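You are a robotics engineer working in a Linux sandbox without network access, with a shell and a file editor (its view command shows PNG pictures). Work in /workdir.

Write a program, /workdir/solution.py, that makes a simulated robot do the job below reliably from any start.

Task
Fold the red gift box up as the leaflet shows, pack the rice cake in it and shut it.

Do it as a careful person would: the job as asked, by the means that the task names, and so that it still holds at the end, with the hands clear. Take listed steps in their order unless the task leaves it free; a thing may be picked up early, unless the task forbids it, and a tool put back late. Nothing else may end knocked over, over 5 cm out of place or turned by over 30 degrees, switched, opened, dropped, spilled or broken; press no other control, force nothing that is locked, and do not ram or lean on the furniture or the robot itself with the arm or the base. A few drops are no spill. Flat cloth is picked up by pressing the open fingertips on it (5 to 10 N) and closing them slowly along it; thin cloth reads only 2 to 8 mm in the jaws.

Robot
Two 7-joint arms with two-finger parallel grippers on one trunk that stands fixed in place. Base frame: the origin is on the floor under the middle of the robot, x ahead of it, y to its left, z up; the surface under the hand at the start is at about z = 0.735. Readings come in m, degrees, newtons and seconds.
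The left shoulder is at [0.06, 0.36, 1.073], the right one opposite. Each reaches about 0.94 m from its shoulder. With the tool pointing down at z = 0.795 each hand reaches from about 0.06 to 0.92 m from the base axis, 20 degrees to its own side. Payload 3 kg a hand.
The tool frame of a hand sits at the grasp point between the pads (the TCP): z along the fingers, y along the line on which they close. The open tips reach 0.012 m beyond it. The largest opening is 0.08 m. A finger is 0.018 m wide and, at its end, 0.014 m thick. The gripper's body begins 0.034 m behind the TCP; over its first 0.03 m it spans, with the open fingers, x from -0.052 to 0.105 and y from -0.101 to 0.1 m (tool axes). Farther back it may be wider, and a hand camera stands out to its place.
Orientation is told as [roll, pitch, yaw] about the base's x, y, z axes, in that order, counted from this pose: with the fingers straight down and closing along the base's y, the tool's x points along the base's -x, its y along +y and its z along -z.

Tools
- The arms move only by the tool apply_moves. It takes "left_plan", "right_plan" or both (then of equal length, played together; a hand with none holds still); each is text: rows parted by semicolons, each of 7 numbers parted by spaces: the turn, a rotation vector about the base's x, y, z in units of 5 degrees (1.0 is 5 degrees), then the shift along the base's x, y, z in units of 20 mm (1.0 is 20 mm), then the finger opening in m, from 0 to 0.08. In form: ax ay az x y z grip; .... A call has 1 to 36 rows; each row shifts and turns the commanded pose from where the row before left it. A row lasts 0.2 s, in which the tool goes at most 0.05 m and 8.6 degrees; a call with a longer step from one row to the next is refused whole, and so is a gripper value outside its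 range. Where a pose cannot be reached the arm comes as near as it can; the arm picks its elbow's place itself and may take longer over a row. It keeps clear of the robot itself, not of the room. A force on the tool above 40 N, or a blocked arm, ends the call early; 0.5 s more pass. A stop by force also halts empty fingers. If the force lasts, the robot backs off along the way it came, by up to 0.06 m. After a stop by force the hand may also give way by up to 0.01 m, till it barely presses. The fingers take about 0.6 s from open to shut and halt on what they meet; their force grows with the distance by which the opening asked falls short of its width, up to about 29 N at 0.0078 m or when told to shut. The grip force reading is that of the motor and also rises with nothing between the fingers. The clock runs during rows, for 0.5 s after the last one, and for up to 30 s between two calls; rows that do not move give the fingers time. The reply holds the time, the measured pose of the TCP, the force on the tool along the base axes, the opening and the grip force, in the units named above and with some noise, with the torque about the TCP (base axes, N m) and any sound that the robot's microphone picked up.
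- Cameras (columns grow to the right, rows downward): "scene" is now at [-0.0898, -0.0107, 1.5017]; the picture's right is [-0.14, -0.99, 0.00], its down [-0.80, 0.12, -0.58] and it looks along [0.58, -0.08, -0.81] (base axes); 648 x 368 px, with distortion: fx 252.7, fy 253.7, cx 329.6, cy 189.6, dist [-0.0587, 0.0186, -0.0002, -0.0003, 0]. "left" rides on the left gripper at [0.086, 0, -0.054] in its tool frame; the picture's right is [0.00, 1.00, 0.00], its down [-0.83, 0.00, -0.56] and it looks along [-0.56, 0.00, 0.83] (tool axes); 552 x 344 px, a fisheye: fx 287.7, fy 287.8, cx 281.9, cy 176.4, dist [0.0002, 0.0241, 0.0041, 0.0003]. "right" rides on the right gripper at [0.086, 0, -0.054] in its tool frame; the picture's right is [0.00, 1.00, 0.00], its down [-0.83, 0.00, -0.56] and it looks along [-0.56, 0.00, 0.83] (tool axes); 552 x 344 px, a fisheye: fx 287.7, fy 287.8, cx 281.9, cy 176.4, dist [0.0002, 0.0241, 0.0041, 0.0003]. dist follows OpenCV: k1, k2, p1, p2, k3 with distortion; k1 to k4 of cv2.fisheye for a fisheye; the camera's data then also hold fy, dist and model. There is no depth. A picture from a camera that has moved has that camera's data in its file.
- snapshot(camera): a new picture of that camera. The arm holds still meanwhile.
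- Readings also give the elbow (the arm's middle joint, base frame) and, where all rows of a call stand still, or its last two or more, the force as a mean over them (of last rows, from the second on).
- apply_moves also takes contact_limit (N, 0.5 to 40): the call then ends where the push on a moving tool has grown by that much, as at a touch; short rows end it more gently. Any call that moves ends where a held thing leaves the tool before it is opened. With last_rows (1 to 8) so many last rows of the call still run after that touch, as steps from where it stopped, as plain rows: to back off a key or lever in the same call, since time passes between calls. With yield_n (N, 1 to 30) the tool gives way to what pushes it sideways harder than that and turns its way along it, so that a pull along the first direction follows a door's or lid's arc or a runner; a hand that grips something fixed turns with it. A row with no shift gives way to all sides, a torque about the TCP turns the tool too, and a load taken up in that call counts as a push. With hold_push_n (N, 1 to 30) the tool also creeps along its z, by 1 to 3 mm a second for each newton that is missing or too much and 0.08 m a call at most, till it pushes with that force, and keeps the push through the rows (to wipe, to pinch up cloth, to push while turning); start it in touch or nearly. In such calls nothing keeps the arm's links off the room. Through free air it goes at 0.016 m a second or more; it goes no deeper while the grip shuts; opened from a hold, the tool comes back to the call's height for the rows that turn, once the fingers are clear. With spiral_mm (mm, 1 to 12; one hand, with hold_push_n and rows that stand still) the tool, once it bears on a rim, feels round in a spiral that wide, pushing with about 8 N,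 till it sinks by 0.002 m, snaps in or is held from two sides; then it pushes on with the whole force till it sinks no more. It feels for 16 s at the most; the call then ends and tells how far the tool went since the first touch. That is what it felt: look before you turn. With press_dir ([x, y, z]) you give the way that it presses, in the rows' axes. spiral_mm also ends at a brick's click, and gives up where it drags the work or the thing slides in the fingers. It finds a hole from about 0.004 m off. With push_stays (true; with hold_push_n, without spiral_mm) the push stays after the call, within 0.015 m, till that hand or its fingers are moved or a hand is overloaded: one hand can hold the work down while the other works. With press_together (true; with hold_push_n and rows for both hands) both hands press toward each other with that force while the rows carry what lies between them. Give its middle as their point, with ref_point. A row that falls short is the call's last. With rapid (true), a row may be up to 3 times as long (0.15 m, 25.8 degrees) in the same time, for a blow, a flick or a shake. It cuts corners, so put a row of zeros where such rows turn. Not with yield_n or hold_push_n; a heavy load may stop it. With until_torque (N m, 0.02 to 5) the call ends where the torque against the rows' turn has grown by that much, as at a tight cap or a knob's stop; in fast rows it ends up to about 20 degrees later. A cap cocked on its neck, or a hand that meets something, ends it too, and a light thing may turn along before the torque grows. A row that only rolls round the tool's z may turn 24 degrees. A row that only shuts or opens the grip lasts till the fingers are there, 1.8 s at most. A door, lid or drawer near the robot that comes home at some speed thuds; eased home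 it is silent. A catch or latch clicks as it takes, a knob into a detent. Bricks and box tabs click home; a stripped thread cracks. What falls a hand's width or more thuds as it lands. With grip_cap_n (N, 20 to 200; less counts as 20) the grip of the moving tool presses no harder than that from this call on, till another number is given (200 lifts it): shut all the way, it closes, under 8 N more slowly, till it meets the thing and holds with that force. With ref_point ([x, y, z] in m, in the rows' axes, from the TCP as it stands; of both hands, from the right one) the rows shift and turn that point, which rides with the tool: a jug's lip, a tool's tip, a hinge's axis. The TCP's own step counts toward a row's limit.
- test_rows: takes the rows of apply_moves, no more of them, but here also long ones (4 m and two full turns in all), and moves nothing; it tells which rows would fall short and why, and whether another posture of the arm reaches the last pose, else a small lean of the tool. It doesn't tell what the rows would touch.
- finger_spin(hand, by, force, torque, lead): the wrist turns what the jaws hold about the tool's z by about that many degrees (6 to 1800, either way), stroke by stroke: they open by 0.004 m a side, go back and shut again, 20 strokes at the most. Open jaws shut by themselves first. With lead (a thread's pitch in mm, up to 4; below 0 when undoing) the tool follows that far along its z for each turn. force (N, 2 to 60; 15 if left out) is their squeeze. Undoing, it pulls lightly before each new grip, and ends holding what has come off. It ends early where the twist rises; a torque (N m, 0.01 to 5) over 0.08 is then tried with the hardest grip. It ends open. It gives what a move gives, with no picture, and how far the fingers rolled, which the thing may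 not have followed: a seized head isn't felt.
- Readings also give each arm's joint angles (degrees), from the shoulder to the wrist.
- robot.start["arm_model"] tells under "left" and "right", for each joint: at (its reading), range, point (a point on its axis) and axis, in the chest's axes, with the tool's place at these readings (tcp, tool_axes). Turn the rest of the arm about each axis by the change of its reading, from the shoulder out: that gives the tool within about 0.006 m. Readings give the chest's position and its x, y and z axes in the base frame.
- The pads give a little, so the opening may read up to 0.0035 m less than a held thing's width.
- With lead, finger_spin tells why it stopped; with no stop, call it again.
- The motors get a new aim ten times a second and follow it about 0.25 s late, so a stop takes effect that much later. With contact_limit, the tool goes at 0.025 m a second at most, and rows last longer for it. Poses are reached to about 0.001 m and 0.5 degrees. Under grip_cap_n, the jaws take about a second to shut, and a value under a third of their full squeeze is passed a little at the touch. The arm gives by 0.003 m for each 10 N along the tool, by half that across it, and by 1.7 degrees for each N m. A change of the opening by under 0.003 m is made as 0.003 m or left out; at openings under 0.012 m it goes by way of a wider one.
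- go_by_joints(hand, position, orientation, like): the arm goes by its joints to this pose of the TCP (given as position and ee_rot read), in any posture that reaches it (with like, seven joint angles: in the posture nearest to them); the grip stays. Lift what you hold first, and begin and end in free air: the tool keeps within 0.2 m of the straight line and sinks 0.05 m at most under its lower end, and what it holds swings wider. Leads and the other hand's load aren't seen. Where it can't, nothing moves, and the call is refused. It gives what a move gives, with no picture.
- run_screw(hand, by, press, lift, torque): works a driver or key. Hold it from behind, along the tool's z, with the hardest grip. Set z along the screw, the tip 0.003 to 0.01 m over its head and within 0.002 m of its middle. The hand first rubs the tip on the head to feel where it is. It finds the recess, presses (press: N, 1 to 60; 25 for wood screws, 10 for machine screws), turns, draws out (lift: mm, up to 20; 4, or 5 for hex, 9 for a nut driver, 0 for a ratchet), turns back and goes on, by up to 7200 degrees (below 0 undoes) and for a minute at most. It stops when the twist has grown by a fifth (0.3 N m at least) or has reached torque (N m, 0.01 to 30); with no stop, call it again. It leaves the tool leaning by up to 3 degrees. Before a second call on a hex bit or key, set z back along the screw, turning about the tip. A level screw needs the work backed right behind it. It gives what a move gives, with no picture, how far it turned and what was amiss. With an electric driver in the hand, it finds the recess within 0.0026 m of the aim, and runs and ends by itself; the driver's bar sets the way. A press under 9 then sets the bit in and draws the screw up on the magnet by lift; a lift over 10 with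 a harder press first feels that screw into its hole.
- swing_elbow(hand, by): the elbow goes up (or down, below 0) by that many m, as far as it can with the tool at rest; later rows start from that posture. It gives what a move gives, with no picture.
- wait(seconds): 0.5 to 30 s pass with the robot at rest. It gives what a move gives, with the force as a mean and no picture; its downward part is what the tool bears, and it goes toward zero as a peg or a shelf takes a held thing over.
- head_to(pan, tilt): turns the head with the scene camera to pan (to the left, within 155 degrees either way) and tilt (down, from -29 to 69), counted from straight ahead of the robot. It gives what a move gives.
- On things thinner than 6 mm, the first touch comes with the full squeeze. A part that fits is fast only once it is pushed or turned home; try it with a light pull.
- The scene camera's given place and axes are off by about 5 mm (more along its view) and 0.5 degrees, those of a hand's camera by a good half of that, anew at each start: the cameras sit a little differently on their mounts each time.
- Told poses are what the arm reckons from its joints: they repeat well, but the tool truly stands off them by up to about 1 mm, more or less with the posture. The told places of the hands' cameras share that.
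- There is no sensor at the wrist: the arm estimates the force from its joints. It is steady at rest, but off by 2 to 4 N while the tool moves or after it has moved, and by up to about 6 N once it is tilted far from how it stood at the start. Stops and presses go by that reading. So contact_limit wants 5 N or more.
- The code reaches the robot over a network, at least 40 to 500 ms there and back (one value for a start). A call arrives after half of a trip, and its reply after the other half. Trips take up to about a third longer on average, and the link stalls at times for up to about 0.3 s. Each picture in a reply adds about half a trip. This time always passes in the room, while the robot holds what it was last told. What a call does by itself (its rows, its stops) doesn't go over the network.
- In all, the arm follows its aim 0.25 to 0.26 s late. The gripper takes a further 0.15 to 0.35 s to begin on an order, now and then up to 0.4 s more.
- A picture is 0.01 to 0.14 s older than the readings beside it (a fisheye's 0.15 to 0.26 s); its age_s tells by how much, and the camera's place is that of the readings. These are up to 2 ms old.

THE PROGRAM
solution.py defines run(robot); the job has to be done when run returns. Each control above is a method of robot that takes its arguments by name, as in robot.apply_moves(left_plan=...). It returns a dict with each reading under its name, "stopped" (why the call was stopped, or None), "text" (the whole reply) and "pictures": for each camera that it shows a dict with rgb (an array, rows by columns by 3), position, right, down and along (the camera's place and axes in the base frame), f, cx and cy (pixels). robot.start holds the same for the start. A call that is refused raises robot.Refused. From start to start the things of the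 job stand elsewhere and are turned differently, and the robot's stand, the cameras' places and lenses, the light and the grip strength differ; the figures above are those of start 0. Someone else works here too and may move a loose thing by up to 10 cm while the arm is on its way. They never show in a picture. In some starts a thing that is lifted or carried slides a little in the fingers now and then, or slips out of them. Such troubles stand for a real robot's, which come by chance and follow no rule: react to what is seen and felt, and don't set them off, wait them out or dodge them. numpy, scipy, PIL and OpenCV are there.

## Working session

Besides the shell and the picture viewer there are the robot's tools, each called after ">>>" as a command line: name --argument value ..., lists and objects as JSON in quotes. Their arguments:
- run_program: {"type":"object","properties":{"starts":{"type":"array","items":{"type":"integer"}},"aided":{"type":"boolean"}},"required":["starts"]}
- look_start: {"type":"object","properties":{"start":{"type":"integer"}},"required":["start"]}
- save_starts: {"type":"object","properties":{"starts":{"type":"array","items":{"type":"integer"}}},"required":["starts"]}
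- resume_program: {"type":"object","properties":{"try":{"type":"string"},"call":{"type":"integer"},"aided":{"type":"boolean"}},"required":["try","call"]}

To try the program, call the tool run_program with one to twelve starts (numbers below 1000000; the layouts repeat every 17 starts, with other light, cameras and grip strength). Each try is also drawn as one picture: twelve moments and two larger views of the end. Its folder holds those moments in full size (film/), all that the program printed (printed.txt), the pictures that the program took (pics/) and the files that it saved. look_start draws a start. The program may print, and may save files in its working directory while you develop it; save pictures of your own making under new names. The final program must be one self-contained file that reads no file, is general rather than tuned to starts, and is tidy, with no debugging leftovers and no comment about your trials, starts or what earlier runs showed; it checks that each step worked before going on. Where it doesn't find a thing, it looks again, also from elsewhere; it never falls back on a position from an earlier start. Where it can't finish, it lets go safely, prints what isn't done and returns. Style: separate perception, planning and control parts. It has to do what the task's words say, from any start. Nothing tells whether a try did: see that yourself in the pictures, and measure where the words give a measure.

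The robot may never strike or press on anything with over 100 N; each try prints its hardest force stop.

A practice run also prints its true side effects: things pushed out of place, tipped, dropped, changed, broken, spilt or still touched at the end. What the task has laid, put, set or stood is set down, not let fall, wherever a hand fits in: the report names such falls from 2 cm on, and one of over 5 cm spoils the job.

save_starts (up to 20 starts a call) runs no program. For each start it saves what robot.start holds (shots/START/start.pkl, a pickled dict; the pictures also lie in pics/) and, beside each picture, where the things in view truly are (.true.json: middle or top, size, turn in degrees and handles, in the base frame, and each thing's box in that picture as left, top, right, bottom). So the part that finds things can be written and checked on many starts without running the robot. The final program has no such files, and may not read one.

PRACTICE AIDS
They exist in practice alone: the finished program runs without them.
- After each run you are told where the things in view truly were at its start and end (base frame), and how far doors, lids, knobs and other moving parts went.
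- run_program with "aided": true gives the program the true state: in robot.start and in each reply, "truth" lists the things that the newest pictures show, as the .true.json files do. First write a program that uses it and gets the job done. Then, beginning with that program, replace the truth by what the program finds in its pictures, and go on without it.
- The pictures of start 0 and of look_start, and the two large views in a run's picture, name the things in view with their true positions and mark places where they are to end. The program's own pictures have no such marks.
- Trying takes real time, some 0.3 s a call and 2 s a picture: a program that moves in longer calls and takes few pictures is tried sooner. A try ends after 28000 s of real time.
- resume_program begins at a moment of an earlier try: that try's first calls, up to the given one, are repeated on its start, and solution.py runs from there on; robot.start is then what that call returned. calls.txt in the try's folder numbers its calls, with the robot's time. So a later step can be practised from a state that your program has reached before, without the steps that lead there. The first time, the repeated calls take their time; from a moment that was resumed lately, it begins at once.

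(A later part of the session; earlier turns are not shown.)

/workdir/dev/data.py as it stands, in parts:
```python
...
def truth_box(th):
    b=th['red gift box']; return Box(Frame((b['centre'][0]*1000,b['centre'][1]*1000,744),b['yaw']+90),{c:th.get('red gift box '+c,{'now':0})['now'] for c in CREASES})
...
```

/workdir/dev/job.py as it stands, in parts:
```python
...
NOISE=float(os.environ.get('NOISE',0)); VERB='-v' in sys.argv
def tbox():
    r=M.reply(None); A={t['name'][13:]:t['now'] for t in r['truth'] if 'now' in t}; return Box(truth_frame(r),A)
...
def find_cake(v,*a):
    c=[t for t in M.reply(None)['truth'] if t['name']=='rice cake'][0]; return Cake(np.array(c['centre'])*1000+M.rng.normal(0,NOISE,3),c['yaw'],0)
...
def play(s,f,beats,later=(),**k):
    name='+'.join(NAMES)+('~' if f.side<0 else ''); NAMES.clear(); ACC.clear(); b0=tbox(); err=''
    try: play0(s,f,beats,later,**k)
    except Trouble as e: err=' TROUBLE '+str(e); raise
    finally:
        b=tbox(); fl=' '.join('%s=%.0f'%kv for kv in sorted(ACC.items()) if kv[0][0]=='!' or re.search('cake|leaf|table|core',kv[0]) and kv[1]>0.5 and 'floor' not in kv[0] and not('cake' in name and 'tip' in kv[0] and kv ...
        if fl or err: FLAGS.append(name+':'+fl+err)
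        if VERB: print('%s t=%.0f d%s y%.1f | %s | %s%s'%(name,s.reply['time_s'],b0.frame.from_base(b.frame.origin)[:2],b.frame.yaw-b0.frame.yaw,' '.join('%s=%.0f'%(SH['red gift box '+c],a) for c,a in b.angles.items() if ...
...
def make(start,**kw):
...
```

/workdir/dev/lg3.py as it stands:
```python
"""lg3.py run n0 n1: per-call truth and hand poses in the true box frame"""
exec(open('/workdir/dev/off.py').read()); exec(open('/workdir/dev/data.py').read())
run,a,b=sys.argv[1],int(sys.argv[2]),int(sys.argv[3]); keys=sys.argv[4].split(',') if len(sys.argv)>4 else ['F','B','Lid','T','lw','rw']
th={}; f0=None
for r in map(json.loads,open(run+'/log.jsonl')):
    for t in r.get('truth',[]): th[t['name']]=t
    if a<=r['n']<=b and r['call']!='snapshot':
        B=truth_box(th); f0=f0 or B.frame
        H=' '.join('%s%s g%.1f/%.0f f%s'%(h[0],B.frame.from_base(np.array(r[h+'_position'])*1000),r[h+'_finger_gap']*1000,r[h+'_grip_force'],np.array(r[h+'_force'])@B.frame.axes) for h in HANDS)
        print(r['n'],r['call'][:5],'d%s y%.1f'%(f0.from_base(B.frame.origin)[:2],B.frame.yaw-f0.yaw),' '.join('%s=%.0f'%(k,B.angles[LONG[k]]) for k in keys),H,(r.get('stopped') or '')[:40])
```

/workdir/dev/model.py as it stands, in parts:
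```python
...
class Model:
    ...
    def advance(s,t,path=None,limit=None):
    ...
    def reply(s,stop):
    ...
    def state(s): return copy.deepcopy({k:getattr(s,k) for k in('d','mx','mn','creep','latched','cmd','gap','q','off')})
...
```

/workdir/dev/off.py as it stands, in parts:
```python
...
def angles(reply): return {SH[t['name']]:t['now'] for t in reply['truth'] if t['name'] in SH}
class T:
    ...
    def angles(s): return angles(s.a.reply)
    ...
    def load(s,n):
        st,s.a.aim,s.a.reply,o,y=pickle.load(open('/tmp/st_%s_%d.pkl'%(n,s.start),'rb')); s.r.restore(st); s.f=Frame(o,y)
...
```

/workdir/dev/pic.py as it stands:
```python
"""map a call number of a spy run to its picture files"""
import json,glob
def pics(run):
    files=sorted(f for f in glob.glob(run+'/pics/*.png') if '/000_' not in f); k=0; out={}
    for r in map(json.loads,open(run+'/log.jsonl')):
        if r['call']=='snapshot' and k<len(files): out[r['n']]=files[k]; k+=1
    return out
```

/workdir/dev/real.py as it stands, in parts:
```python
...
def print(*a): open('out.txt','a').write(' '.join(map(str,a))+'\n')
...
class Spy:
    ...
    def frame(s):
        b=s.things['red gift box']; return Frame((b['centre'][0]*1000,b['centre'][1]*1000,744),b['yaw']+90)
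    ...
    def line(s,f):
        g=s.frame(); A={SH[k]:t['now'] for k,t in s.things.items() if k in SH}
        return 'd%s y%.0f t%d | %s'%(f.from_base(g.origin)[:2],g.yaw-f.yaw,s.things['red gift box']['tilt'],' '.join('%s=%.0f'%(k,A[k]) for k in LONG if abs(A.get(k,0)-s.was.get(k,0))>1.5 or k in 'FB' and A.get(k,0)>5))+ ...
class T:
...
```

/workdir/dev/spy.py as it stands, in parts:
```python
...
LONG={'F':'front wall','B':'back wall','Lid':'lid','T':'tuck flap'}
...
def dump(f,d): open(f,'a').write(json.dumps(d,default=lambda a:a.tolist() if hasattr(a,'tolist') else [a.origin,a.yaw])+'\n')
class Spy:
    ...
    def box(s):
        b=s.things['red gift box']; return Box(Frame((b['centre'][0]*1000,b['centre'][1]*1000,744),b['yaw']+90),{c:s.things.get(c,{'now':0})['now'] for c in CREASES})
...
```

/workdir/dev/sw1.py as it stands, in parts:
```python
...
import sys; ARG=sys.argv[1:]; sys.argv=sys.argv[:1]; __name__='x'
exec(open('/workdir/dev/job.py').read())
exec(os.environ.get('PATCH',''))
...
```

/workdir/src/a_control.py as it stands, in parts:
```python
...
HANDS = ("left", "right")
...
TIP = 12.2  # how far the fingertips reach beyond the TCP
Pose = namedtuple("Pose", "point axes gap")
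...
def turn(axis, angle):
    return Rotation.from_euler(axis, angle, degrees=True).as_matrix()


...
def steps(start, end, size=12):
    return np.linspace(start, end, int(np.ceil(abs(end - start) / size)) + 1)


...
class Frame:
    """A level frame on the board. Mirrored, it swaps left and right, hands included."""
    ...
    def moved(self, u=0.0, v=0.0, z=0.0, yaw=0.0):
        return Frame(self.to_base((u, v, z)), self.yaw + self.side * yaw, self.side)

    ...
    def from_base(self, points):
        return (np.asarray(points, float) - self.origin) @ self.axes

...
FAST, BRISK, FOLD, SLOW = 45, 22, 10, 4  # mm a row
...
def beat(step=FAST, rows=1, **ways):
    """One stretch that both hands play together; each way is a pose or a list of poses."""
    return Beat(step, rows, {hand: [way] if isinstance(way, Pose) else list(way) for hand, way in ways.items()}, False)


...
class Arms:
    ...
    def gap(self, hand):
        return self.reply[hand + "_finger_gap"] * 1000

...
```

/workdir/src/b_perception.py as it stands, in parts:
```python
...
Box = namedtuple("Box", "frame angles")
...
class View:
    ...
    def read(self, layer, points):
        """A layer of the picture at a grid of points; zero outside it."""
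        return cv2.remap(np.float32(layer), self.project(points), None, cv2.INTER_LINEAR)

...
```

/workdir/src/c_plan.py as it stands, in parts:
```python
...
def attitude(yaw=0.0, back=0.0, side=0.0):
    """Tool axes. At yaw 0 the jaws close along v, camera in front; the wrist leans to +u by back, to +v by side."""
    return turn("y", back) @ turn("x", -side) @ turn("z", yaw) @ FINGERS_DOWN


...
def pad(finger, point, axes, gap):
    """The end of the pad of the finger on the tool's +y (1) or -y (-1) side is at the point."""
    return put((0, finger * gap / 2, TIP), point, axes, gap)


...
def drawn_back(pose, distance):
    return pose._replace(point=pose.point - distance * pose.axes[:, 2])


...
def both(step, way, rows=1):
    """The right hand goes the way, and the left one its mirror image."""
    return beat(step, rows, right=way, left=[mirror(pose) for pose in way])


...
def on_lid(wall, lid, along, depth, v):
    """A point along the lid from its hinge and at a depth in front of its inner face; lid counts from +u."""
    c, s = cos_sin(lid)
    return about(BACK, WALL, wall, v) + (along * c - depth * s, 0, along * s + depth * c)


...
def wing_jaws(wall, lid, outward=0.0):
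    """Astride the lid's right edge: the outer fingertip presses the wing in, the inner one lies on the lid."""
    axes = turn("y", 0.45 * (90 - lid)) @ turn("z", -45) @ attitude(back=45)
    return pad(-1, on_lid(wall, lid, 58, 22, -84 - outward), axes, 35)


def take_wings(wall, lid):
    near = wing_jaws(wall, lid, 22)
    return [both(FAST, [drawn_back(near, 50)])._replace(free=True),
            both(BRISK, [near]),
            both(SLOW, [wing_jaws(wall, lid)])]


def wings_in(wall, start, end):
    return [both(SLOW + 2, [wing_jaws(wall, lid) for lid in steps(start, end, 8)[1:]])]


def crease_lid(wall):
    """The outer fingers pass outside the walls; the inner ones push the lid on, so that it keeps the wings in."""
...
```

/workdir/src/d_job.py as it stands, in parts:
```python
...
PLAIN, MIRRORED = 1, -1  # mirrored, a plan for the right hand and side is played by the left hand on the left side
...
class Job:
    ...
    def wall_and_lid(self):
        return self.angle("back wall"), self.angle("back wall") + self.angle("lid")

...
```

>>> resume_program --try "runs/092_start631" --call 223 --aided true

```text
start 631: the program ran to its end; ended at 492 s after 16 calls; force stops 0; side effects: none; picture: runs/095_start631/film.png
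truly, at the start (base frame, m): red gift box middle [0.37, -0.021, 0.745], turned -90.0 degrees; rice cake middle [0.546, 0.253, 0.765], turned -139.0 degrees; red gift box inside top [0.374, -0.021, 0.747], turned -90.0 degrees; gift box leaflet middle [0.734, -0.019, 0.877], turned -90.0 degrees; red gift box left inner wall middle [0.369, 0.172, 0.745], turned to -0.0 degrees (shut 90.0, open 0.0); red gift box tuck flap middle [0.591, -0.02, 0.745], turned to -0.0 degrees (shut 90.0, open 0.0); red gift box right lid wing middle [0.52, -0.128, 0.745], turned to 0.0 degrees (shut 90.0, open 0.0); red gift box left lid wing middle [0.52, 0.088, 0.745], turned to 0.0 degrees (shut 90.0, open 0.0); red gift box left wall top middle [0.37, 0.14, 0.745], turned to -0.0 degrees (shut 90.0, open 0.0); gift box work board middle [0.555, -0.02, 0.739], turned -90.0 degrees; red gift box left back ear middle [0.444, 0.095, 0.745], turned to 0.0 degrees (shut 90.0, open 0.0); red gift box lid middle [0.521, -0.02, 0.745], turned to -0.0 degrees (shut 90.0, open 0.0); red gift box left outer wall middle [0.37, 0.107, 0.745], turned to 0.0 degrees (shut 90.0, open 0.0); red gift box right back ear middle [0.445, -0.135, 0.745], turned to 0.0 degrees (shut 90.0, open 0.0); red gift box back wall middle [0.446, -0.02, 0.745], turned to -0.0 degrees (shut 90.0, open 0.0); red gift box left front ear middle [0.295, 0.094, 0.745], turned to -0.0 degrees (shut 90.0, open 0.0)
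truly, at the end (base frame, m): red gift box middle [0.405, -0.151, 0.745], turned -94.0 degrees; rice cake middle [0.415, -0.151, 0.769], turned -94.0 degrees; red gift box inside top [0.409, -0.151, 0.747], turned -94.0 degrees; red gift box left lid wing middle [0.43, -0.06, 0.845], turned to 74.7 degrees (shut 90.0, open 0.0); red gift box right lid wing middle [0.417, -0.246, 0.845], turned to 71.6 degrees (shut 90.0, open 0.0); red gift box left wall top middle [0.412, -0.056, 0.805], turned to 81.5 degrees (shut 90.0, open 0.0); red gift box right wall top middle [0.399, -0.246, 0.805], turned to 82.7 degrees (shut 90.0, open 0.0); red gift box lid middle [0.444, -0.154, 0.849], turned to 7.2 degrees (shut 90.0, open 0.0); red gift box tuck flap middle [0.412, -0.151, 0.9], turned to 65.3 degrees (shut 90.0, open 0.0); red gift box left outer wall middle [0.412, -0.053, 0.775], turned to 89.6 degrees (shut 90.0, open 0.0); red gift box left inner wall middle [0.412, -0.06, 0.777], turned to 97.7 degrees (shut 90.0, open 0.0); red gift box right outer wall middle [0.398, -0.249, 0.775], turned to 89.6 degrees (shut 90.0, open 0.0); red gift box right inner wall middle [0.399, -0.242, 0.777], turned to 96.5 degrees (shut 90.0, open 0.0); gift box work board middle [0.555, -0.02, 0.739], turned -90.0 degrees; red gift box back wall middle [0.451, -0.154, 0.775], turned to 91.2 degrees (shut 90.0, open 0.0); red gift box front wall middle [0.359, -0.148, 0.775], turned to 89.5 degrees (shut 90.0, open 0.0)
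truly, parts that move: red gift box left inner wall turns from 90 (shut) to 0 (open) degrees: -0 at the start, -0 to 108.8 on the way, 97.7 at the end; red gift box tuck flap turns from 90 (shut) to 0 (open) degrees: -0 at the start, -1.5 to 65.3 on the way, 65.3 at the end; red gift box right lid wing turns from 90 (shut) to 0 (open) degrees: 0 at the start, -0.5 to 114.3 on the way, 71.6 at the end; red gift box left lid wing turns from 90 (shut) to 0 (open) degrees: 0 at the start, 0 to 125 on the way, 74.7 at the end; red gift box left wall top turns from 90 (shut) to 0 (open) degrees: -0 at the start, -0.3 to 98 on the way, 81.5 at the end; red gift box left back ear turns from 90 (shut) to 0 (open) degrees: 0 at the start, 0 to 90.7 on the way, 89.4 at the end; red gift box lid turns from 90 (shut) to 0 (open) degrees: -0 at the start, -52.1 to 43.9 on the way, 7.2 at the end; red gift box left outer wall turns from 90 (shut) to 0 (open) degrees: 0 at the start, 0 to 90.5 on the way, 89.6 at the end
The box is folded, packed and shut.
```

```bash
cd /workdir; python3 dev/lg3.py runs/095_start631 220 256 B,Lid,lw,rw| cut -c1-170
```

```text
224 apply d[0. 0.] y0.0 B=90 Lid=-19 lw=76 rw=71 l[ 70.  92. 128.] g35.4/0 f[-1.  4.  2.] r[  70. -107.  129.] g34.9/0 f[2. 0. 2.] 
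225 apply d[-4. -3.] y-2.0 B=90 Lid=-19 lw=91 rw=73 l[ 71.  87. 128.] g35.6/0 f[-2.  5.  2.] r[ 78. -90. 129.] g34.9/0 f[ 2. -0.  2.] 
226 apply d[-4. -3.] y-2.0 B=90 Lid=-19 lw=120 rw=114 l[ 71.  76. 128.] g35.6/1 f[-2.  6.  1.] r[ 77. -79. 129.] g35.0/1 f[ 3. -1.  1.] 
227 apply d[-6. -1.] y-1.0 B=90 Lid=-9 lw=125 rw=100 l[ 58.  73. 127.] g34.9/0 f[-1.  6.  2.] r[ 61. -83. 127.] g34.9/1 f[3. 0. 1.] 
228 apply d[-7. -0.] y-2.0 B=90 Lid=1 lw=123 rw=98 l[ 42.  72. 122.] g34.9/2 f[-2.  4.  1.] r[ 47. -84. 122.] g34.9/0 f[ 2. -0.  2.] 
229 apply d[-8. -1.] y-1.0 B=90 Lid=14 lw=123 rw=96 l[ 31.  71. 113.] g34.9/1 f[-1.  4.  3.] r[ 33. -84. 113.] g34.9/0 f[ 2. -0.  1.] 
230 apply d[-8. -1.] y-1.0 B=90 Lid=32 lw=125 rw=98 l[ 20.  71. 100.] g35.0/1 f[-0.  5.  5.] r[ 23. -84. 100.] g34.9/0 f[ 2. -0.  1.] 
231 apply d[-8. -1.] y-1.0 B=90 Lid=44 lw=115 rw=88 l[15. 77. 90.] g35.1/2 f[-1.  1.  3.] r[ 18. -89.  90.] g34.9/0 f[ 2. -0.  1.] 
232 apply d[-37.   0.] y0.0 B=90 Lid=11 lw=79 rw=77 l[43. 91. 86.] g34.7/0 f[-1.  2.  2.] r[  43. -107.   87.] g34.9/0 f[1. 1. 1.] 
233 apply d[-40.   0.] y0.0 B=90 Lid=8 lw=75 rw=72 l[42. 96. 74.] g34.6/0 f[ 2.  4. 11.] r[  41. -112.   71.] g34.9/0 f[ 2. -2.  2.] 
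234 apply d[-40.   0.] y0.0 B=90 Lid=7 lw=75 rw=72 l[54. 96. 97.] g34.7/0 f[-2.  1.  0.] r[  54. -111.   97.] g34.9/0 f[ 0. -0.  2.] 
235 apply d[-40.   0.] y0.0 B=90 Lid=7 lw=75 rw=72 l[ 76. 110. 132.] g34.7/0 f[-2.  1.  1.] r[  76. -126.  132.] g34.9/0 f[ 1. -0.  0.] 
236 apply d[-40.   0.] y0.0 B=90 Lid=7 lw=75 rw=72 l[ 81. 125. 154.] g34.7/0 f[-1.  1.  1.] r[  81. -140.  155.] g34.9/0 f[-0. -0.  0.] 
```

```bash
cd /workdir; python3 - <<'EOF'
exec(open('/workdir/dev/v7.py').read().split("if __name__")[0])
np.set_printoptions(precision=1,suppress=True,linewidth=200)
for run,ns in (('092_start631',(220,223,224)),('095_start631',(224,225,226))):
    th={}
    for r in map(json.loads,open('/workdir/runs/%s/log.jsonl'%run)):
        for t in r.get('truth',[]): th[t['name']]=t
        if r['n'] in ns:
            B=truth_box(th); print(run,r['n'],B.frame.origin,B.frame.yaw,[np.array(r[h+'_position'])*1000 for h in HANDS if h+'_position' in r],[r.get(h+'_joint angles') for h in HANDS])
st=[r for r in map(json.loads,open('/workdir/runs/092_start631/state.jsonl')) if r['stage']==8][-1]; print(st['box'])
f=Frame(*st['box'][0]); A=st['box'][1]; w,l=A['back wall'],A['back wall']+A['lid']
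print(wing_jaws(w,l,22).point,wing_jaws(w,l).point)
EOF
ls runs/095_start631/film
```

```text
092_start631 220 [ 453. -162.  744.] -4.0 [array([466. ,  81.9, 932.7]), array([ 436.1, -406.5,  931.7])] [[-62.4, 83.4, 90.5, 139.1, -77.1, 61.8, 0.1], [-121.2, 53.1, 97.2, 154.2, -38.4, 49.7, -53.6]]
092_start631 223 [ 453. -162.  744.] -4.0 [] [None, None]
092_start631 224 [ 442. -152.  744.] -5.0 [array([466.5, -83.7, 848.7]), array([ 455.2, -239.9,  848.5])] [[-25.8, 68.2, 68.4, 117.4, -46.3, 37.7, 99.3], [-68.0, 29.7, 70.2, 148.3, 7.0, 33.7, 39.9]]
095_start631 224 [ 445. -154.  744.] -4.0 [array([521. , -67.2, 871.7]), array([ 507.6, -265.8,  873.2])] [[-23.6, 80.8, 74.5, 94.4, -28.3, 68.3, 93.6], [-54.0, 40.3, 55.6, 121.0, 4.0, 70.8, 53.8]]
095_start631 225 [ 441. -157.  744.] -6.0 [array([520.3, -78. , 872.4]), array([ 509.2, -254.8,  872.8])] [[-21.9, 80.8, 74.3, 93.1, -28.0, 68.1, 93.8], [-52.8, 40.6, 55.7, 120.9, 4.4, 70.1, 54.6]]
095_start631 226 [ 441. -157.  744.] -6.0 [array([519.7, -88.9, 872.3]), array([ 509.3, -244. ,  872.9])] [[-19.6, 79.0, 72.6, 91.9, -25.2, 67.1, 92.6], [-51.8, 40.8, 55.9, 120.9, 4.7, 69.4, 55.2]]
[[[452.55954835794887, -161.7595745445292, 744.0], -3.794216955783061], {'front wall': 90.15108640167013, 'back wall': 89.03715771187353, 'lid': -15.351342502438428, 'tuck flap': 62.698300365006304, 'left front ear': 89.99348016512057, 'left back ear': 89.80210758734711, 'left lid wing': 73.90475159075844, 'left outer wall': 88.91104652797533, 'left wall top': 83.6579354088616, 'left inner wall': 98.4180835944333, 'right front ear': 90.2911698661691, 'right back ear': 90.21721461983867, 'right lid wing': 73.44615851571386, 'right outer wall': 91.92767939463438, 'right wall top': 82.28083987715202, 'right inner wall': 98.05137555375397}]
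[ 62.1 -99.7 128.4] [ 62.1 -77.7 128.4]
00_0s.png
01_23s.png
02_46s.png
03_75s.png
04_109s.png
05_138s.png
06_182s.png
07_217s.png
08_281s.png
09_358s.png
10_422s.png
11_492s.png
```

```bash
cd /workdir; sed -n 140,215p dev/model.py; sed -n '/^FAST\|^def beat\|^def fly\|^def both\|^def drawn_back\|^def shifted\|^def swung\|^def steps/,/^$/p' src/a_control.py src/c_plan.py; grep -n "SLOW" src/a_control.py src/c_plan.py | head -2
```

```text
                if path and limit and h in path and np.linalg.norm(f-f0[h])>limit: return 'contact (%s hand)'%h
    def pose(s,h):
        b=s.d.body(h); return b.xpos-s.off[h],b.xmat.reshape(3,3).copy()
    def capsules(s,h):
        p,R,P,A=s.arm[h].fk(s.q[h]); w=P[4]; top=p-R[:,2]*0.207
        return [(P[0],P[2],.07),(P[2],P[3],.07),(P[3],P[3]+(w-P[3])*.45,.065),(P[3]+(w-P[3])*.45+A[5]*.05,w+A[5]*.07,.045),(w-A[5]*.0,w+A[5]*.08,.052),(w,top,.052),(top-R[:,2]*.01,p-R[:,2]*.14,.046)]
    def track(s):
        for h in s.cmd:
            if not s.use_arms: continue
            a=s.arm[h]; p,R=s.cmd[h]; q=s.q[h]
            q,e=a.ik(p,R@R0,q,30); s.q[h]=q
            if e>1e-3: s.log['!reach'+h[0]]=max(s.log.get('!reach'+h[0],0),e*1000)
            mg=np.degrees(np.minimum(q-a.rng[:,0],a.rng[:,1]-q))
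            if mg.min()<3: s.log['!q%d%s'%(mg.argmin()+1,h[0])]=1
        G=[[s.m.geom(c+k).id for k in ['body','black','cam','l7','shank+','shank-']] for c in 'LR']
        if np.linalg.norm(s.cmd['left'][0]-s.cmd['right'][0])<0.45:
            dist,i,j=min((mujoco.mj_geomDistance(s.m,s.d,i,j,0.03,None),i,j) for i in G[0] for j in G[1])
            if dist<0.012 and dist!=0: k='!'+s.gn[i]+'/'+s.gn[j]; s.log[k]=min(s.log.get(k,99),dist*1000)
        if s.use_arms:
            t=np.linspace(0,1,7)[:,None]; S=[]
            for h in s.cmd:
                C=s.capsules(h); S.append((np.vstack([a+(b-a)*t for a,b,r in C]),np.repeat([r for a,b,r in C],7)))
            dist=(np.linalg.norm(S[0][0][:,None]-S[1][0][None],axis=2)-S[0][1][:,None]-S[1][1][None]).min()
            if dist<0.015: s.log['!arms']=min(s.log.get('!arms',99),dist*1000)
            B=Rot.from_euler('z',s.yaw,degrees=True).as_matrix()
            for h,(pts,r) in zip('lr',S):
                L=(pts-s.O)@B; e=np.clip((L[:,0]-.267)*.585+L[:,2]*.811,0,.327)
                dd=np.sqrt((L[:,0]-.267-e*.585)**2+(L[:,2]-e*.811)**2+np.clip(np.abs(L[:,1])-.21,0,None)**2)-r
                if dd.min()<0.012: s.log['!leaf'+h]=min(s.log.get('!leaf'+h,99),dd.min()*1000)
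    def apply_moves(s,left_plan=None,right_plan=None,contact_limit=None,**kw):
        s.log={}; s.heard=[]; rows={h:[np.array(r.split(),float) for r in p.split(';')] for h,p in (('left',left_plan),('right',right_plan)) if p}
        n=len(next(iter(rows.values()))); assert n<=36 and all(len(r)==n for r in rows.values()); stop=None; k3=3 if kw.get('rapid') else 1
        for h in rows:
            for r in rows[h]:
                if np.linalg.norm(r[:3])*5>8.6*k3 or np.linalg.norm(r[3:6])*20>50*k3 or not 0<=r[6]<=0.08: raise Refused('step too long %s'%r)
        for k in range(n):
            path={}; T=0.2
            for h in rows:
                r=rows[h][k]; i=0 if h=='left' else 7; p,R=s.cmd[h]
                s.cmd[h]=(p+r[3:6]*.02,Rot.from_rotvec(r[:3]*5,degrees=True).as_matrix()@R)
                if s.noise: w=min(1,np.linalg.norm(r[3:6])*20/60); s.off[h]=s.off[h]*np.sqrt(1-w)+np.sqrt(w)*s.rng.normal(0,s.noise/1000,3)
                path[h]=(s.d.ctrl[i:i+6].copy(),s.coords(h,*s.cmd[h],s.d.ctrl[i:i+6]),r[6])
                if contact_limit: T=max(T,np.linalg.norm(r[3:6])*.02/.025)
            if all(np.abs(rows[h][k][:6]).max()<1e-6 for h in rows): T=max([T]+[abs(rows[h][k][6]-s.gap[h])/.13+.1 for h in rows])
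            stop=s.advance(T,path,contact_limit)
            if stop:
                stop='stopped in row %d: %s'%(k+1,stop)
                for h in rows:
                    i=0 if h=='left' else 7; s.cmd[h]=s.pose(h); s.d.ctrl[i:i+6]=s.coords(h,*s.cmd[h],s.d.ctrl[i:i+6])
                break
            s.track()
            if s.film: s.frames.append(s.shapes())
        s.advance(0.3); s.d.time+=0.5
        return s.reply(stop)
    film=False
    def go_by_joints(s,hand,position,orientation,like):
        s.log={}; a=s.arm[hand]; q0=s.q[hand]; i=0 if hand=='left' else 7
        q1,e=a.ik(np.array(position),Rot.from_euler('xyz',orientation,degrees=True).as_matrix()@R0,np.radians(like))
        if e>1e-3: raise Refused('no posture')
        for w in np.linspace(0,1,13)[1:]:
            q=q0+w*(q1-q0); p,R,_,_=a.fk(q); s.cmd[hand]=(p,R@R0); s.q[hand]=q
            s.advance(0.2,{hand:(s.d.ctrl[i:i+6].copy(),s.coords(hand,*s.cmd[hand],s.d.ctrl[i:i+6]),s.gap[hand])}); s.track()
        s.advance(0.3); s.d.time+=0.6; s.log['HOP'+hand[0]]=1
        return s.reply(None)
    def swing_elbow(s,hand,by):
        s.log={}; a=s.arm[hand]; q=s.q[hand]; p,R=s.cmd[hand]; z0=a.fk(q)[2][3,2]
        for _ in range(300):
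            pp,RR,P,A=a.fk(q); J=np.vstack([np.cross(A,pp-P).T,A.T]); n=np.linalg.svd(J)[2][-1]; dz=(np.cross(A[:3],P[3]-P[:3])[:,2]*n[:3]).sum(); need=z0+by-P[3,2]
            if abs(need)<1e-3: break
            q=a.ik(p,R@R0,q+n*np.clip(need/dz,-.03,.03))[0]
        s.q[hand]=q; s.track(); s.advance(0.1); s.d.time+=1.4; s.log['HS'+hand[0]]=1
        return s.reply(None)
    def wait(s,seconds): s.log={}; s.advance(seconds); return s.reply(None)
    def snapshot(s,camera): s.log={}; s.d.time+=0.1; r=s.reply(None); r['pictures']={camera:{'rgb':np.zeros((4,4,3),np.uint8)}}; return r
    def head_to(s,**k): s.d.time+=1; return s.reply(None)
    def reply(s,stop):
def steps(start, end, size=12):
    return np.linspace(start, end, int(np.ceil(abs(end - start) / size)) + 1)

FAST, BRISK, FOLD, SLOW = 45, 22, 10, 4  # mm a row
ROW_TURN, CALL_ROWS = 8.3, 36
LEAST_TWIST = {"left": -240, "right": -120}

def beat(step=FAST, rows=1, **ways):
    """One stretch that both hands play together; each way is a pose or a list of poses."""
    return Beat(step, rows, {hand: [way] if isinstance(way, Pose) else list(way) for hand, way in ways.items()}, False)

def fly(**ways):
    """A first beat through free air, on which an arm may take up another posture."""
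    return beat(**ways)._replace(free=True)

def shifted(pose, u=0.0, v=0.0, z=0.0):
    return pose._replace(point=pose.point + (u, v, z))

def drawn_back(pose, distance):
    return pose._replace(point=pose.point - distance * pose.axes[:, 2])

def both(step, way, rows=1):
    """The right hand goes the way, and the left one its mirror image."""
    return beat(step, rows, right=way, left=[mirror(pose) for pose in way])

def swung(pose, pivot, axis, angle):
    """The pose after a turn about a line through the pivot."""
    swing = turn(axis, angle)
    return Pose(swing @ (pose.point - pivot) + pivot, swing @ pose.axes, pose.gap)

src/a_control.py:76:FAST, BRISK, FOLD, SLOW = 45, 22, 10, 4  # mm a row
src/c_plan.py:127:            beat(SLOW, **pushers(-8, -0.6)),
```

```bash
cd /workdir; export OMP_NUM_THREADS=1 OPENBLAS_NUM_THREADS=1; cat > dev/cl.py <<'EOF'
"""cl.py START variants.py [-v]: closing phase in the model, forked from the state after the lid flaps"""
import sys; _a=sys.argv[1:]; sys.argv[1:]=[x for x in _a if x=='-v']; __name__='x'
exec(open('/workdir/dev/job.py').read())
import mujoco
V0=VERB; VERB=False; NOISE=0
S=int(_a[0]); pk='/tmp/cl_%d.pkl'%S
make(S,seed=S); job=Job(M)
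KEEP=('cmd','gap','q','off','mx','mn','creep','latched')
if os.path.exists(pk):
    D=pickle.load(open(pk,'rb')); M.d.qpos[:]=D['qpos']; M.d.ctrl[:]=D['ctrl']; M.d.qvel[:]=0
    for k in KEEP: setattr(M,k,D[k])
    M.advance(0.3); job.arms.reply={**job.arms.reply,**M.reply(None)}; job.arms.aim={h:Pose(*p) for h,p in D['aim'].items()}
    job.box=tbox(); job.board=Frame(*D['board']); job.cake=find_cake(0); job.seen=job.box.angles
else:
    for st in (job.make_room,job.fold_long_walls,job.fold_ears,job.raise_outer_walls,job.fold_double_walls,job.open_lid,job.pack_cake,job.fold_lid_flaps): st()
    pickle.dump({'qpos':M.d.qpos.copy(),'ctrl':M.d.ctrl.copy(),**{k:getattr(M,k) for k in KEEP},'aim':{h:tuple(p) for h,p in job.arms.aim.items()},'board':(job.board.origin,job.board.yaw)},open(pk,'wb'))
VERB=V0
def setup(mu=0.45,lid=1,du=0,dv=0,dyaw=0,dlid=0,lag=1,wing=(1,1),damp=260):
    M.m.geom('board').friction[0]=mu; M.My[M.names.index('Lid')]*=lid
    for n,w in zip(('lw','rw'),wing): M.My[M.names.index(n)]*=w
    for c in 'LR':
        for i in range(3): M.m.dof_damping[M.m.joint(c+str(i)).dofadr[0]]=damp
    b=tbox(); job.box=Box(b.frame.moved(du,dv,yaw=dyaw),{**b.angles,'lid':b.angles['lid']+dlid})
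    am=M.apply_moves
    def late(**k):
        for h in HANDS:
            if k.get(h+'_plan'):
                R=[r.split() for r in k[h+'_plan'].split(';')]; G=[str(M.gap[h])]*lag+[r[6] for r in R]
                k[h+'_plan']=';'.join(' '.join(r[:6]+[g if i<len(R)-1 else r[6]]) for i,(r,g) in enumerate(zip(R,G)))
        return am(**k)
    M.apply_moves=late; FLAGS.clear()
def state(b0):
    b=tbox(); return 'd%s y%.0f '%(b0.frame.from_base(b.frame.origin)[:2],b.frame.yaw-b0.frame.yaw)+' '.join('%s=%.0f'%(k,b.angles[LONG[k]]) for k in('Lid','T','lw','rw'))
def forked(f):
    sys.stdout.flush(); p=os.fork()
    if not p:
        try: f()
        except Exception as e:
            import traceback; print('EXC',repr(e) if isinstance(e,(Trouble,GiveUp)) else traceback.format_exc())
        sys.stdout.flush(); os._exit(0)
    os.waitpid(p,0)
exec(open(_a[1]).read())
EOF
cat > /tmp/v1.py <<'EOF'
CASES=[dict(mu=m,lid=l) for m in(0.45,0.3) for l in(1,1.4)]+[dict(mu=.35,lid=1.2,**e) for e in(dict(dlid=4),dict(dlid=-4),dict(dv=3),dict(dyaw=1.2),dict(du=3),dict(du=-3,dlid=3,dyaw=1))]
for c in CASES:
    def f():
        setup(**c); b0=tbox(); w,l=job.wall_and_lid(); out=[]
        job.play(PLAIN,take_wings(w,l)+wings_in(w,l,147)); out.append(state(b0))
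        job.play(PLAIN,crease_lid(w)); out.append(state(b0)); print(c,' | '.join(out),FLAGS)
    forked(f)
EOF
time python3 dev/cl.py 2 /tmp/v1.py
```

```text
{'mu': 0.45, 'lid': 1} d[0. 0.] y-0 Lid=59 T=64 lw=108 rw=108 | d[1. 0.] y-0 Lid=48 T=64 lw=87 rw=87 []
{'mu': 0.45, 'lid': 1.4} d[ 0. -0.] y0 Lid=57 T=64 lw=108 rw=108 | d[ 1. -0.] y-0 Lid=44 T=64 lw=87 rw=87 []
{'mu': 0.3, 'lid': 1} d[0. 0.] y-0 Lid=59 T=64 lw=108 rw=108 | d[0. 0.] y0 Lid=47 T=64 lw=87 rw=87 []
{'mu': 0.3, 'lid': 1.4} d[ 0. -0.] y0 Lid=57 T=64 lw=108 rw=108 | d[1. 0.] y-0 Lid=44 T=64 lw=87 rw=87 []
{'mu': 0.35, 'lid': 1.2, 'dlid': 4} d[0. 0.] y0 Lid=58 T=64 lw=108 rw=108 | d[1. 0.] y-0 Lid=46 T=64 lw=87 rw=87 []
{'mu': 0.35, 'lid': 1.2, 'dlid': -4} d[0. 0.] y-0 Lid=58 T=64 lw=108 rw=108 | d[1. 0.] y-0 Lid=46 T=64 lw=87 rw=87 []
{'mu': 0.35, 'lid': 1.2, 'dv': 3} d[-0.  2.] y0 Lid=58 T=64 lw=105 rw=110 | d[0. 1.] y0 Lid=46 T=64 lw=87 rw=87 []
{'mu': 0.35, 'lid': 1.2, 'dyaw': 1.2} d[-1. -1.] y0 Lid=58 T=64 lw=105 rw=111 | d[-1.  2.] y1 Lid=46 T=64 lw=87 rw=87 []
{'mu': 0.35, 'lid': 1.2, 'du': 3} d[0. 0.] y-0 Lid=57 T=64 lw=108 rw=108 | d[ 1. -0.] y-0 Lid=45 T=64 lw=87 rw=87 []
{'mu': 0.35, 'lid': 1.2, 'du': -3, 'dlid': 3, 'dyaw': 1} d[-2. -1.] y1 Lid=58 T=64 lw=105 rw=111 | d[-2. -2.] y1 Lid=46 T=64 lw=87 rw=87 []
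real	1m2.682s
user	1m2.176s
sys	0m0.256s
```

```bash
cd /workdir; export OMP_NUM_THREADS=1 OPENBLAS_NUM_THREADS=1; cat > /tmp/v1.py <<'EOF'
CASES=[dict(mu=m,lid=l,wing=(w,w)) for m in(0.35,0.2) for l in(1.3,2,2.6) for w in (.6,1)]
for c in CASES:
    def f():
        setup(**c); b0=tbox(); w,l=job.wall_and_lid(); out=[]
        job.play(PLAIN,take_wings(w,l)+wings_in(w,l,147)); out.append(state(b0))
        job.play(PLAIN,crease_lid(w)); out.append(state(b0)); print(c,' | '.join(out),FLAGS)
    forked(f)
EOF
time python3 dev/cl.py 2 /tmp/v1.py
```

```text
{'mu': 0.35, 'lid': 1.3, 'wing': (0.6, 0.6)} d[ 0. -0.] y-0 Lid=57 T=64 lw=110 rw=110 | d[-0. -0.] y0 Lid=43 T=64 lw=87 rw=87 []
{'mu': 0.35, 'lid': 1.3, 'wing': (1, 1)} d[ 0. -0.] y-0 Lid=58 T=64 lw=108 rw=108 | d[ 1. -0.] y-0 Lid=45 T=64 lw=87 rw=87 []
{'mu': 0.35, 'lid': 2, 'wing': (0.6, 0.6)} d[0. 0.] y0 Lid=56 T=64 lw=110 rw=109 | d[-0.  0.] y-0 Lid=41 T=64 lw=87 rw=87 []
{'mu': 0.35, 'lid': 2, 'wing': (1, 1)} d[ 0. -0.] y-0 Lid=56 T=64 lw=108 rw=108 | d[ 0. -0.] y-0 Lid=42 T=64 lw=87 rw=87 []
{'mu': 0.35, 'lid': 2.6, 'wing': (0.6, 0.6)} d[-0.  0.] y0 Lid=55 T=64 lw=109 rw=109 | d[-1. -0.] y0 Lid=39 T=64 lw=86 rw=86 []
{'mu': 0.35, 'lid': 2.6, 'wing': (1, 1)} d[0. 0.] y0 Lid=55 T=64 lw=107 rw=107 | d[-1. -0.] y0 Lid=40 T=64 lw=86 rw=86 []
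{'mu': 0.2, 'lid': 1.3, 'wing': (0.6, 0.6)} d[1. 0.] y-0 Lid=57 T=64 lw=110 rw=110 | d[-2. -0.] y0 Lid=42 T=64 lw=87 rw=87 []
{'mu': 0.2, 'lid': 1.3, 'wing': (1, 1)} d[1. 0.] y-0 Lid=57 T=64 lw=108 rw=108 | d[-1. -0.] y0 Lid=45 T=64 lw=87 rw=87 []
{'mu': 0.2, 'lid': 2, 'wing': (0.6, 0.6)} d[0. 0.] y-0 Lid=56 T=64 lw=110 rw=109 | d[-4. -0.] y0 Lid=40 T=64 lw=87 rw=87 []
{'mu': 0.2, 'lid': 2, 'wing': (1, 1)} d[0. 0.] y-0 Lid=55 T=64 lw=108 rw=107 | d[-3. -1.] y0 Lid=41 T=64 lw=87 rw=87 []
{'mu': 0.2, 'lid': 2.6, 'wing': (0.6, 0.6)} d[-0.  0.] y-0 Lid=55 T=64 lw=110 rw=109 | d[-7. -0.] y0 Lid=38 T=64 lw=86 rw=86 []
{'mu': 0.2, 'lid': 2.6, 'wing': (1, 1)} d[-0.  0.] y-0 Lid=54 T=64 lw=107 rw=107 | d[-5. -0.] y0 Lid=39 T=64 lw=86 rw=86 []
real	0m25.713s
user	0m25.267s
sys	0m0.249s
```

```bash
cd /workdir; export OMP_NUM_THREADS=1 OPENBLAS_NUM_THREADS=1; python3 - <<'EOF'
s=open('/workdir/dev/cl.py').read()
s=s.replace("damp=260):","damp=260,muf=1):\n    for i,n in enumerate(M.gn):\n        if n[1:4] in('tip','pad','sha'): M.m.geom_friction[i,0]=muf; M.m.geom_priority[i]=2")
open('/workdir/dev/cl.py','w').write(s)
EOF
cat > /tmp/v1.py <<'EOF'
CASES=[dict(mu=m,lid=l,wing=(w,w),muf=f) for m in(0.35,0.25) for l in(1.3,2) for w,f in ((.6,.5),(1,.3),(.3,.8),(.3,.5))]
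for c in CASES:
    def f():
        setup(**c); b0=tbox(); w,l=job.wall_and_lid(); out=[]
        job.play(PLAIN,take_wings(w,l)+wings_in(w,l,147)); out.append(state(b0))
        job.play(PLAIN,crease_lid(w)); out.append(state(b0)); print(c,' | '.join(out),FLAGS)
    forked(f)
EOF
time python3 dev/cl.py 2 /tmp/v1.py
```

```text
{'mu': 0.35, 'lid': 1.3, 'wing': (0.6, 0.6), 'muf': 0.5} d[-0.  0.] y0 Lid=56 T=64 lw=109 rw=109 | d[-3. -0.] y0 Lid=42 T=64 lw=87 rw=87 []
{'mu': 0.35, 'lid': 1.3, 'wing': (1, 1), 'muf': 0.3} d[-0.  0.] y0 Lid=56 T=64 lw=107 rw=107 | d[-5. -0.] y0 Lid=44 T=64 lw=87 rw=87 []
{'mu': 0.35, 'lid': 1.3, 'wing': (0.3, 0.3), 'muf': 0.8} d[-0. -0.] y0 Lid=56 T=64 lw=111 rw=111 | d[-1. -0.] y0 Lid=41 T=64 lw=87 rw=87 []
{'mu': 0.35, 'lid': 1.3, 'wing': (0.3, 0.3), 'muf': 0.5} d[-0. -0.] y0 Lid=56 T=64 lw=111 rw=111 | d[-3. -0.] y0 Lid=41 T=64 lw=87 rw=87 []
{'mu': 0.35, 'lid': 2, 'wing': (0.6, 0.6), 'muf': 0.5} d[-0. -0.] y0 Lid=55 T=64 lw=109 rw=109 | d[-7. -0.] y0 Lid=39 T=64 lw=86 rw=86 []
{'mu': 0.35, 'lid': 2, 'wing': (1, 1), 'muf': 0.3} d[-2.  0.] y0 Lid=54 T=64 lw=107 rw=107 | d[-47.  -0.] y-0 Lid=23 T=64 lw=80 rw=80 []
{'mu': 0.35, 'lid': 2, 'wing': (0.3, 0.3), 'muf': 0.8} d[-0.  0.] y0 Lid=56 T=64 lw=111 rw=111 | d[-3. -0.] y0 Lid=39 T=64 lw=87 rw=87 []
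{'mu': 0.35, 'lid': 2, 'wing': (0.3, 0.3), 'muf': 0.5} d[-34.  -0.] y0 Lid=17 T=64 lw=108 rw=108 | d[-51.  -0.] y0 Lid=4 T=64 lw=74 rw=74 []
{'mu': 0.25, 'lid': 1.3, 'wing': (0.6, 0.6), 'muf': 0.5} d[-0.  0.] y0 Lid=56 T=64 lw=109 rw=109 | d[-14.  -1.] y0 Lid=39 T=64 lw=86 rw=86 []
{'mu': 0.25, 'lid': 1.3, 'wing': (1, 1), 'muf': 0.3} d[-1.  0.] y0 Lid=55 T=64 lw=107 rw=107 | d[-46.  -0.] y0 Lid=23 T=64 lw=80 rw=80 []
{'mu': 0.25, 'lid': 1.3, 'wing': (0.3, 0.3), 'muf': 0.8} d[-0.  0.] y0 Lid=56 T=64 lw=111 rw=111 | d[-5. -0.] y0 Lid=40 T=64 lw=87 rw=87 []
{'mu': 0.25, 'lid': 1.3, 'wing': (0.3, 0.3), 'muf': 0.5} d[-1. -0.] y0 Lid=56 T=64 lw=111 rw=111 | d[-46.  -1.] y0 Lid=25 T=64 lw=81 rw=81 []
{'mu': 0.25, 'lid': 2, 'wing': (0.6, 0.6), 'muf': 0.5} d[-1. -0.] y0 Lid=55 T=64 lw=109 rw=109 | d[-48.  -1.] y0 Lid=23 T=64 lw=79 rw=79 []
{'mu': 0.25, 'lid': 2, 'wing': (1, 1), 'muf': 0.3} d[-35.   0.] y0 Lid=16 T=64 lw=105 rw=105 | d[-51.  -0.] y0 Lid=4 T=64 lw=71 rw=71 []
{'mu': 0.25, 'lid': 2, 'wing': (0.3, 0.3), 'muf': 0.8} d[-0.  0.] y0 Lid=56 T=64 lw=111 rw=111 | d[-9. -1.] y0 Lid=38 T=64 lw=87 rw=87 []
{'mu': 0.25, 'lid': 2, 'wing': (0.3, 0.3), 'muf': 0.5} d[-35.   0.] y0 Lid=16 T=65 lw=107 rw=107 | d[-51.  -0.] y0 Lid=4 T=64 lw=74 rw=74 []
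real	0m35.430s
user	0m34.888s
sys	0m0.268s
```

```bash
cd /workdir; export OMP_NUM_THREADS=1 OPENBLAS_NUM_THREADS=1; sed -n '/^def blend/,/^$/p;/^def sample/,/^$/p;/^def rows_along/,/^$/p' src/a_control.py; cat > /tmp/v1.py <<'EOF'
def touched(): return ' '.join('%s=%.0f'%kv for kv in sorted(ACC.items()) if kv[0][0]=='!' or kv[1]>0.8 and re.search('[LR](tip|sha|bod|bla|cam|sta|l7)',kv[0]) and not re.search(r'tip./(Lid|lw|rw)|Lid/.tip',kv[0]) or 'cake' in kv[0] and 'floor' not in kv[0])
def design(along,end,deep,mode):
    def wing_jaws(wall, lid, outward=0.0):
        axes = turn("y", 0.45 * (90 - lid)) @ turn("z", -45) @ attitude(back=45)
        return pad(-1, on_lid(wall, lid, along, 22, -84 - outward), axes, 35)
    def take_wings(wall, lid):
        near = wing_jaws(wall, lid-6, 22)
        return [both(FAST, [drawn_back(near, 50)])._replace(free=True), beat(rows=2), both(BRISK, [near]), beat(), both(SLOW, [wing_jaws(wall, lid)])]
    def wings_in(wall, start):
        return [both(SLOW + 2, [wing_jaws(wall, lid) for lid in steps(start, end, 8)[1:]])]
    def crease_lid(wall):
        grip=wing_jaws(wall,end); inner=grip.point+grip.axes@(0,17.5,TIP)
        def jaws(lid,outward,gap=35,tilt=0):
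            return pad(1,inner+on_lid(wall, lid, along+4, 0, -outward) - on_lid(wall, end, along+4, 0, 0),turn('y',tilt)@grip.axes,gap)
        if mode==0:
            return [both(SLOW + 2, [jaws(end, 20), jaws((end+deep)/2+1, 26), jaws(deep, 26)]),beat(rows=2),
                both(FOLD, [jaws(lid, 26) for lid in (150, 135, 120)]), both(FAST, [drawn_back(jaws(115, 30), 50)])]
        G,O,T=mode
        return [both(FAST,[grip._replace(gap=G)]),both(FOLD,[jaws(end,O,G,T)]),both(SLOW + 2, [jaws(deep, O,G,T)]),beat(rows=2),
                both(FOLD, [jaws(lid, O,G,T) for lid in (150, 135, 120)]), both(FAST, [drawn_back(jaws(115, O+4,G,T), 50)])]
    return take_wings,wings_in,crease_lid
PH=[dict(mu=.35,lid=1.3,wing=(.6,.6),muf=.5),dict(mu=.25,lid=1.3,wing=(1,1),muf=.3),dict(mu=.25,lid=2,wing=(.6,.6),muf=.5),dict(mu=.35,lid=2,wing=(.3,.3),muf=.5)]
for D in ((58,147,166,0),(66,151,168,0),(70,154,168,0),(66,151,168,(60,8,10))):
  print(D)
  for c in PH:
    def f():
        setup(**c); b0=tbox(); w,l=job.wall_and_lid(); out=[]; tw,wi,cl=design(*D)
        job.play(PLAIN,tw(w,l)+wi(w,l)); out.append(state(b0)+' '+touched())
        job.play(PLAIN,cl(w)); out.append(state(b0)+' '+touched()); print('   ',' | '.join(out))
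    forked(f)
EOF
time python3 dev/cl.py 2 /tmp/v1.py
```

```text
def blend(hand, start, end, share):
    """A pose between two others; the hand never twists the far way round, where its wrist's range ends."""
    least = np.radians(LEAST_TWIST[hand])
    x, y, twist = (1 - share) * tilt_and_twist(start.axes, least) + share * tilt_and_twist(end.axes, least)
    axes = (Rotation.from_rotvec([x, y, 0]) * Rotation.from_euler("z", twist)).as_matrix() @ FINGERS_DOWN
    return Pose(start.point + share * (end.point - start.point), axes, end.gap)

def rows_along(way, step):
    """How many rows it takes to reach each pose of a way from its first."""
    legs = [max(np.linalg.norm(b.point - a.point) / step, angle_between(a.axes, b.axes) / ROW_TURN, 1e-6)
            for a, b in zip(way, way[1:])]
    return np.concatenate([[0], np.cumsum(legs)])

def sample(hand, way, marks, count):
    poses = []
    for mark in np.linspace(0, marks[-1], count + 1)[1:]:
        leg = min(np.searchsorted(marks, mark - 1e-9), len(way) - 1)
        poses.append(blend(hand, way[leg - 1], way[leg], (mark - marks[leg - 1]) / (marks[leg] - marks[leg - 1])))
    return poses

(58, 147, 166, 0)
    d[-0.  0.] y-0 Lid=56 T=64 lw=109 rw=109  | d[-3. -0.] y0 Lid=43 T=64 lw=87 rw=87 
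    d[-1.  0.] y0 Lid=55 T=64 lw=107 rw=107  | d[-47.  -0.] y0 Lid=23 T=64 lw=80 rw=80 
    d[-1.  0.] y0 Lid=55 T=64 lw=109 rw=109  | d[-49.  -0.] y0 Lid=23 T=65 lw=79 rw=79 B/cake=0 Rcam/T=1
    d[-34.   0.] y0 Lid=17 T=65 lw=108 rw=108 Lbody/Lid=6 Lid/Rbody=6 | d[-51.  -0.] y0 Lid=4 T=64 lw=74 rw=74 Lbody/Lid=2 Lcam/T=1 Lid/Rbody=2
(66, 151, 168, 0)
    d[-0.  0.] y-0 Lid=61 T=64 lw=110 rw=110  | d[-0.  0.] y0 Lid=44 T=64 lw=87 rw=87 
    d[-0.  0.] y0 Lid=61 T=64 lw=108 rw=108  | d[-10.  -0.] y0 Lid=45 T=64 lw=87 rw=87 
    d[-0.  0.] y0 Lid=60 T=64 lw=110 rw=110  | d[-9. -0.] y0 Lid=41 T=64 lw=87 rw=87 
    d[-0.  0.] y0 Lid=60 T=64 lw=111 rw=111  | d[-3. -0.] y0 Lid=41 T=64 lw=87 rw=87 
(70, 154, 168, 0)
    d[0. 0.] y-0 Lid=65 T=64 lw=106 rw=106  | d[ 0. -0.] y-0 Lid=44 T=64 lw=87 rw=87 
    d[1. 0.] y-0 Lid=65 T=64 lw=103 rw=103  | d[-3. -0.] y0 Lid=46 T=64 lw=87 rw=87 
    d[0. 0.] y-0 Lid=64 T=64 lw=107 rw=107  | d[-4. -0.] y0 Lid=41 T=64 lw=87 rw=87 
    d[-0.  0.] y-0 Lid=64 T=64 lw=109 rw=109  | d[-1. -0.] y0 Lid=41 T=64 lw=87 rw=87 
(66, 151, 168, (60, 8, 10))
    d[-0.  0.] y-0 Lid=61 T=64 lw=110 rw=110  | d[-6. -0.] y0 Lid=44 T=64 lw=87 rw=87 
    d[-0.  0.] y0 Lid=61 T=64 lw=108 rw=108  | d[-52.  -0.] y0 Lid=29 T=64 lw=84 rw=84 
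    d[-0.  0.] y0 Lid=60 T=64 lw=110 rw=110  | d[-16.  -1.] y0 Lid=41 T=64 lw=87 rw=87 
    d[-0.  0.] y0 Lid=60 T=64 lw=111 rw=111  | d[-10.  -0.] y0 Lid=41 T=64 lw=87 rw=87 
real	0m40.641s
user	0m39.878s
sys	0m0.292s
```

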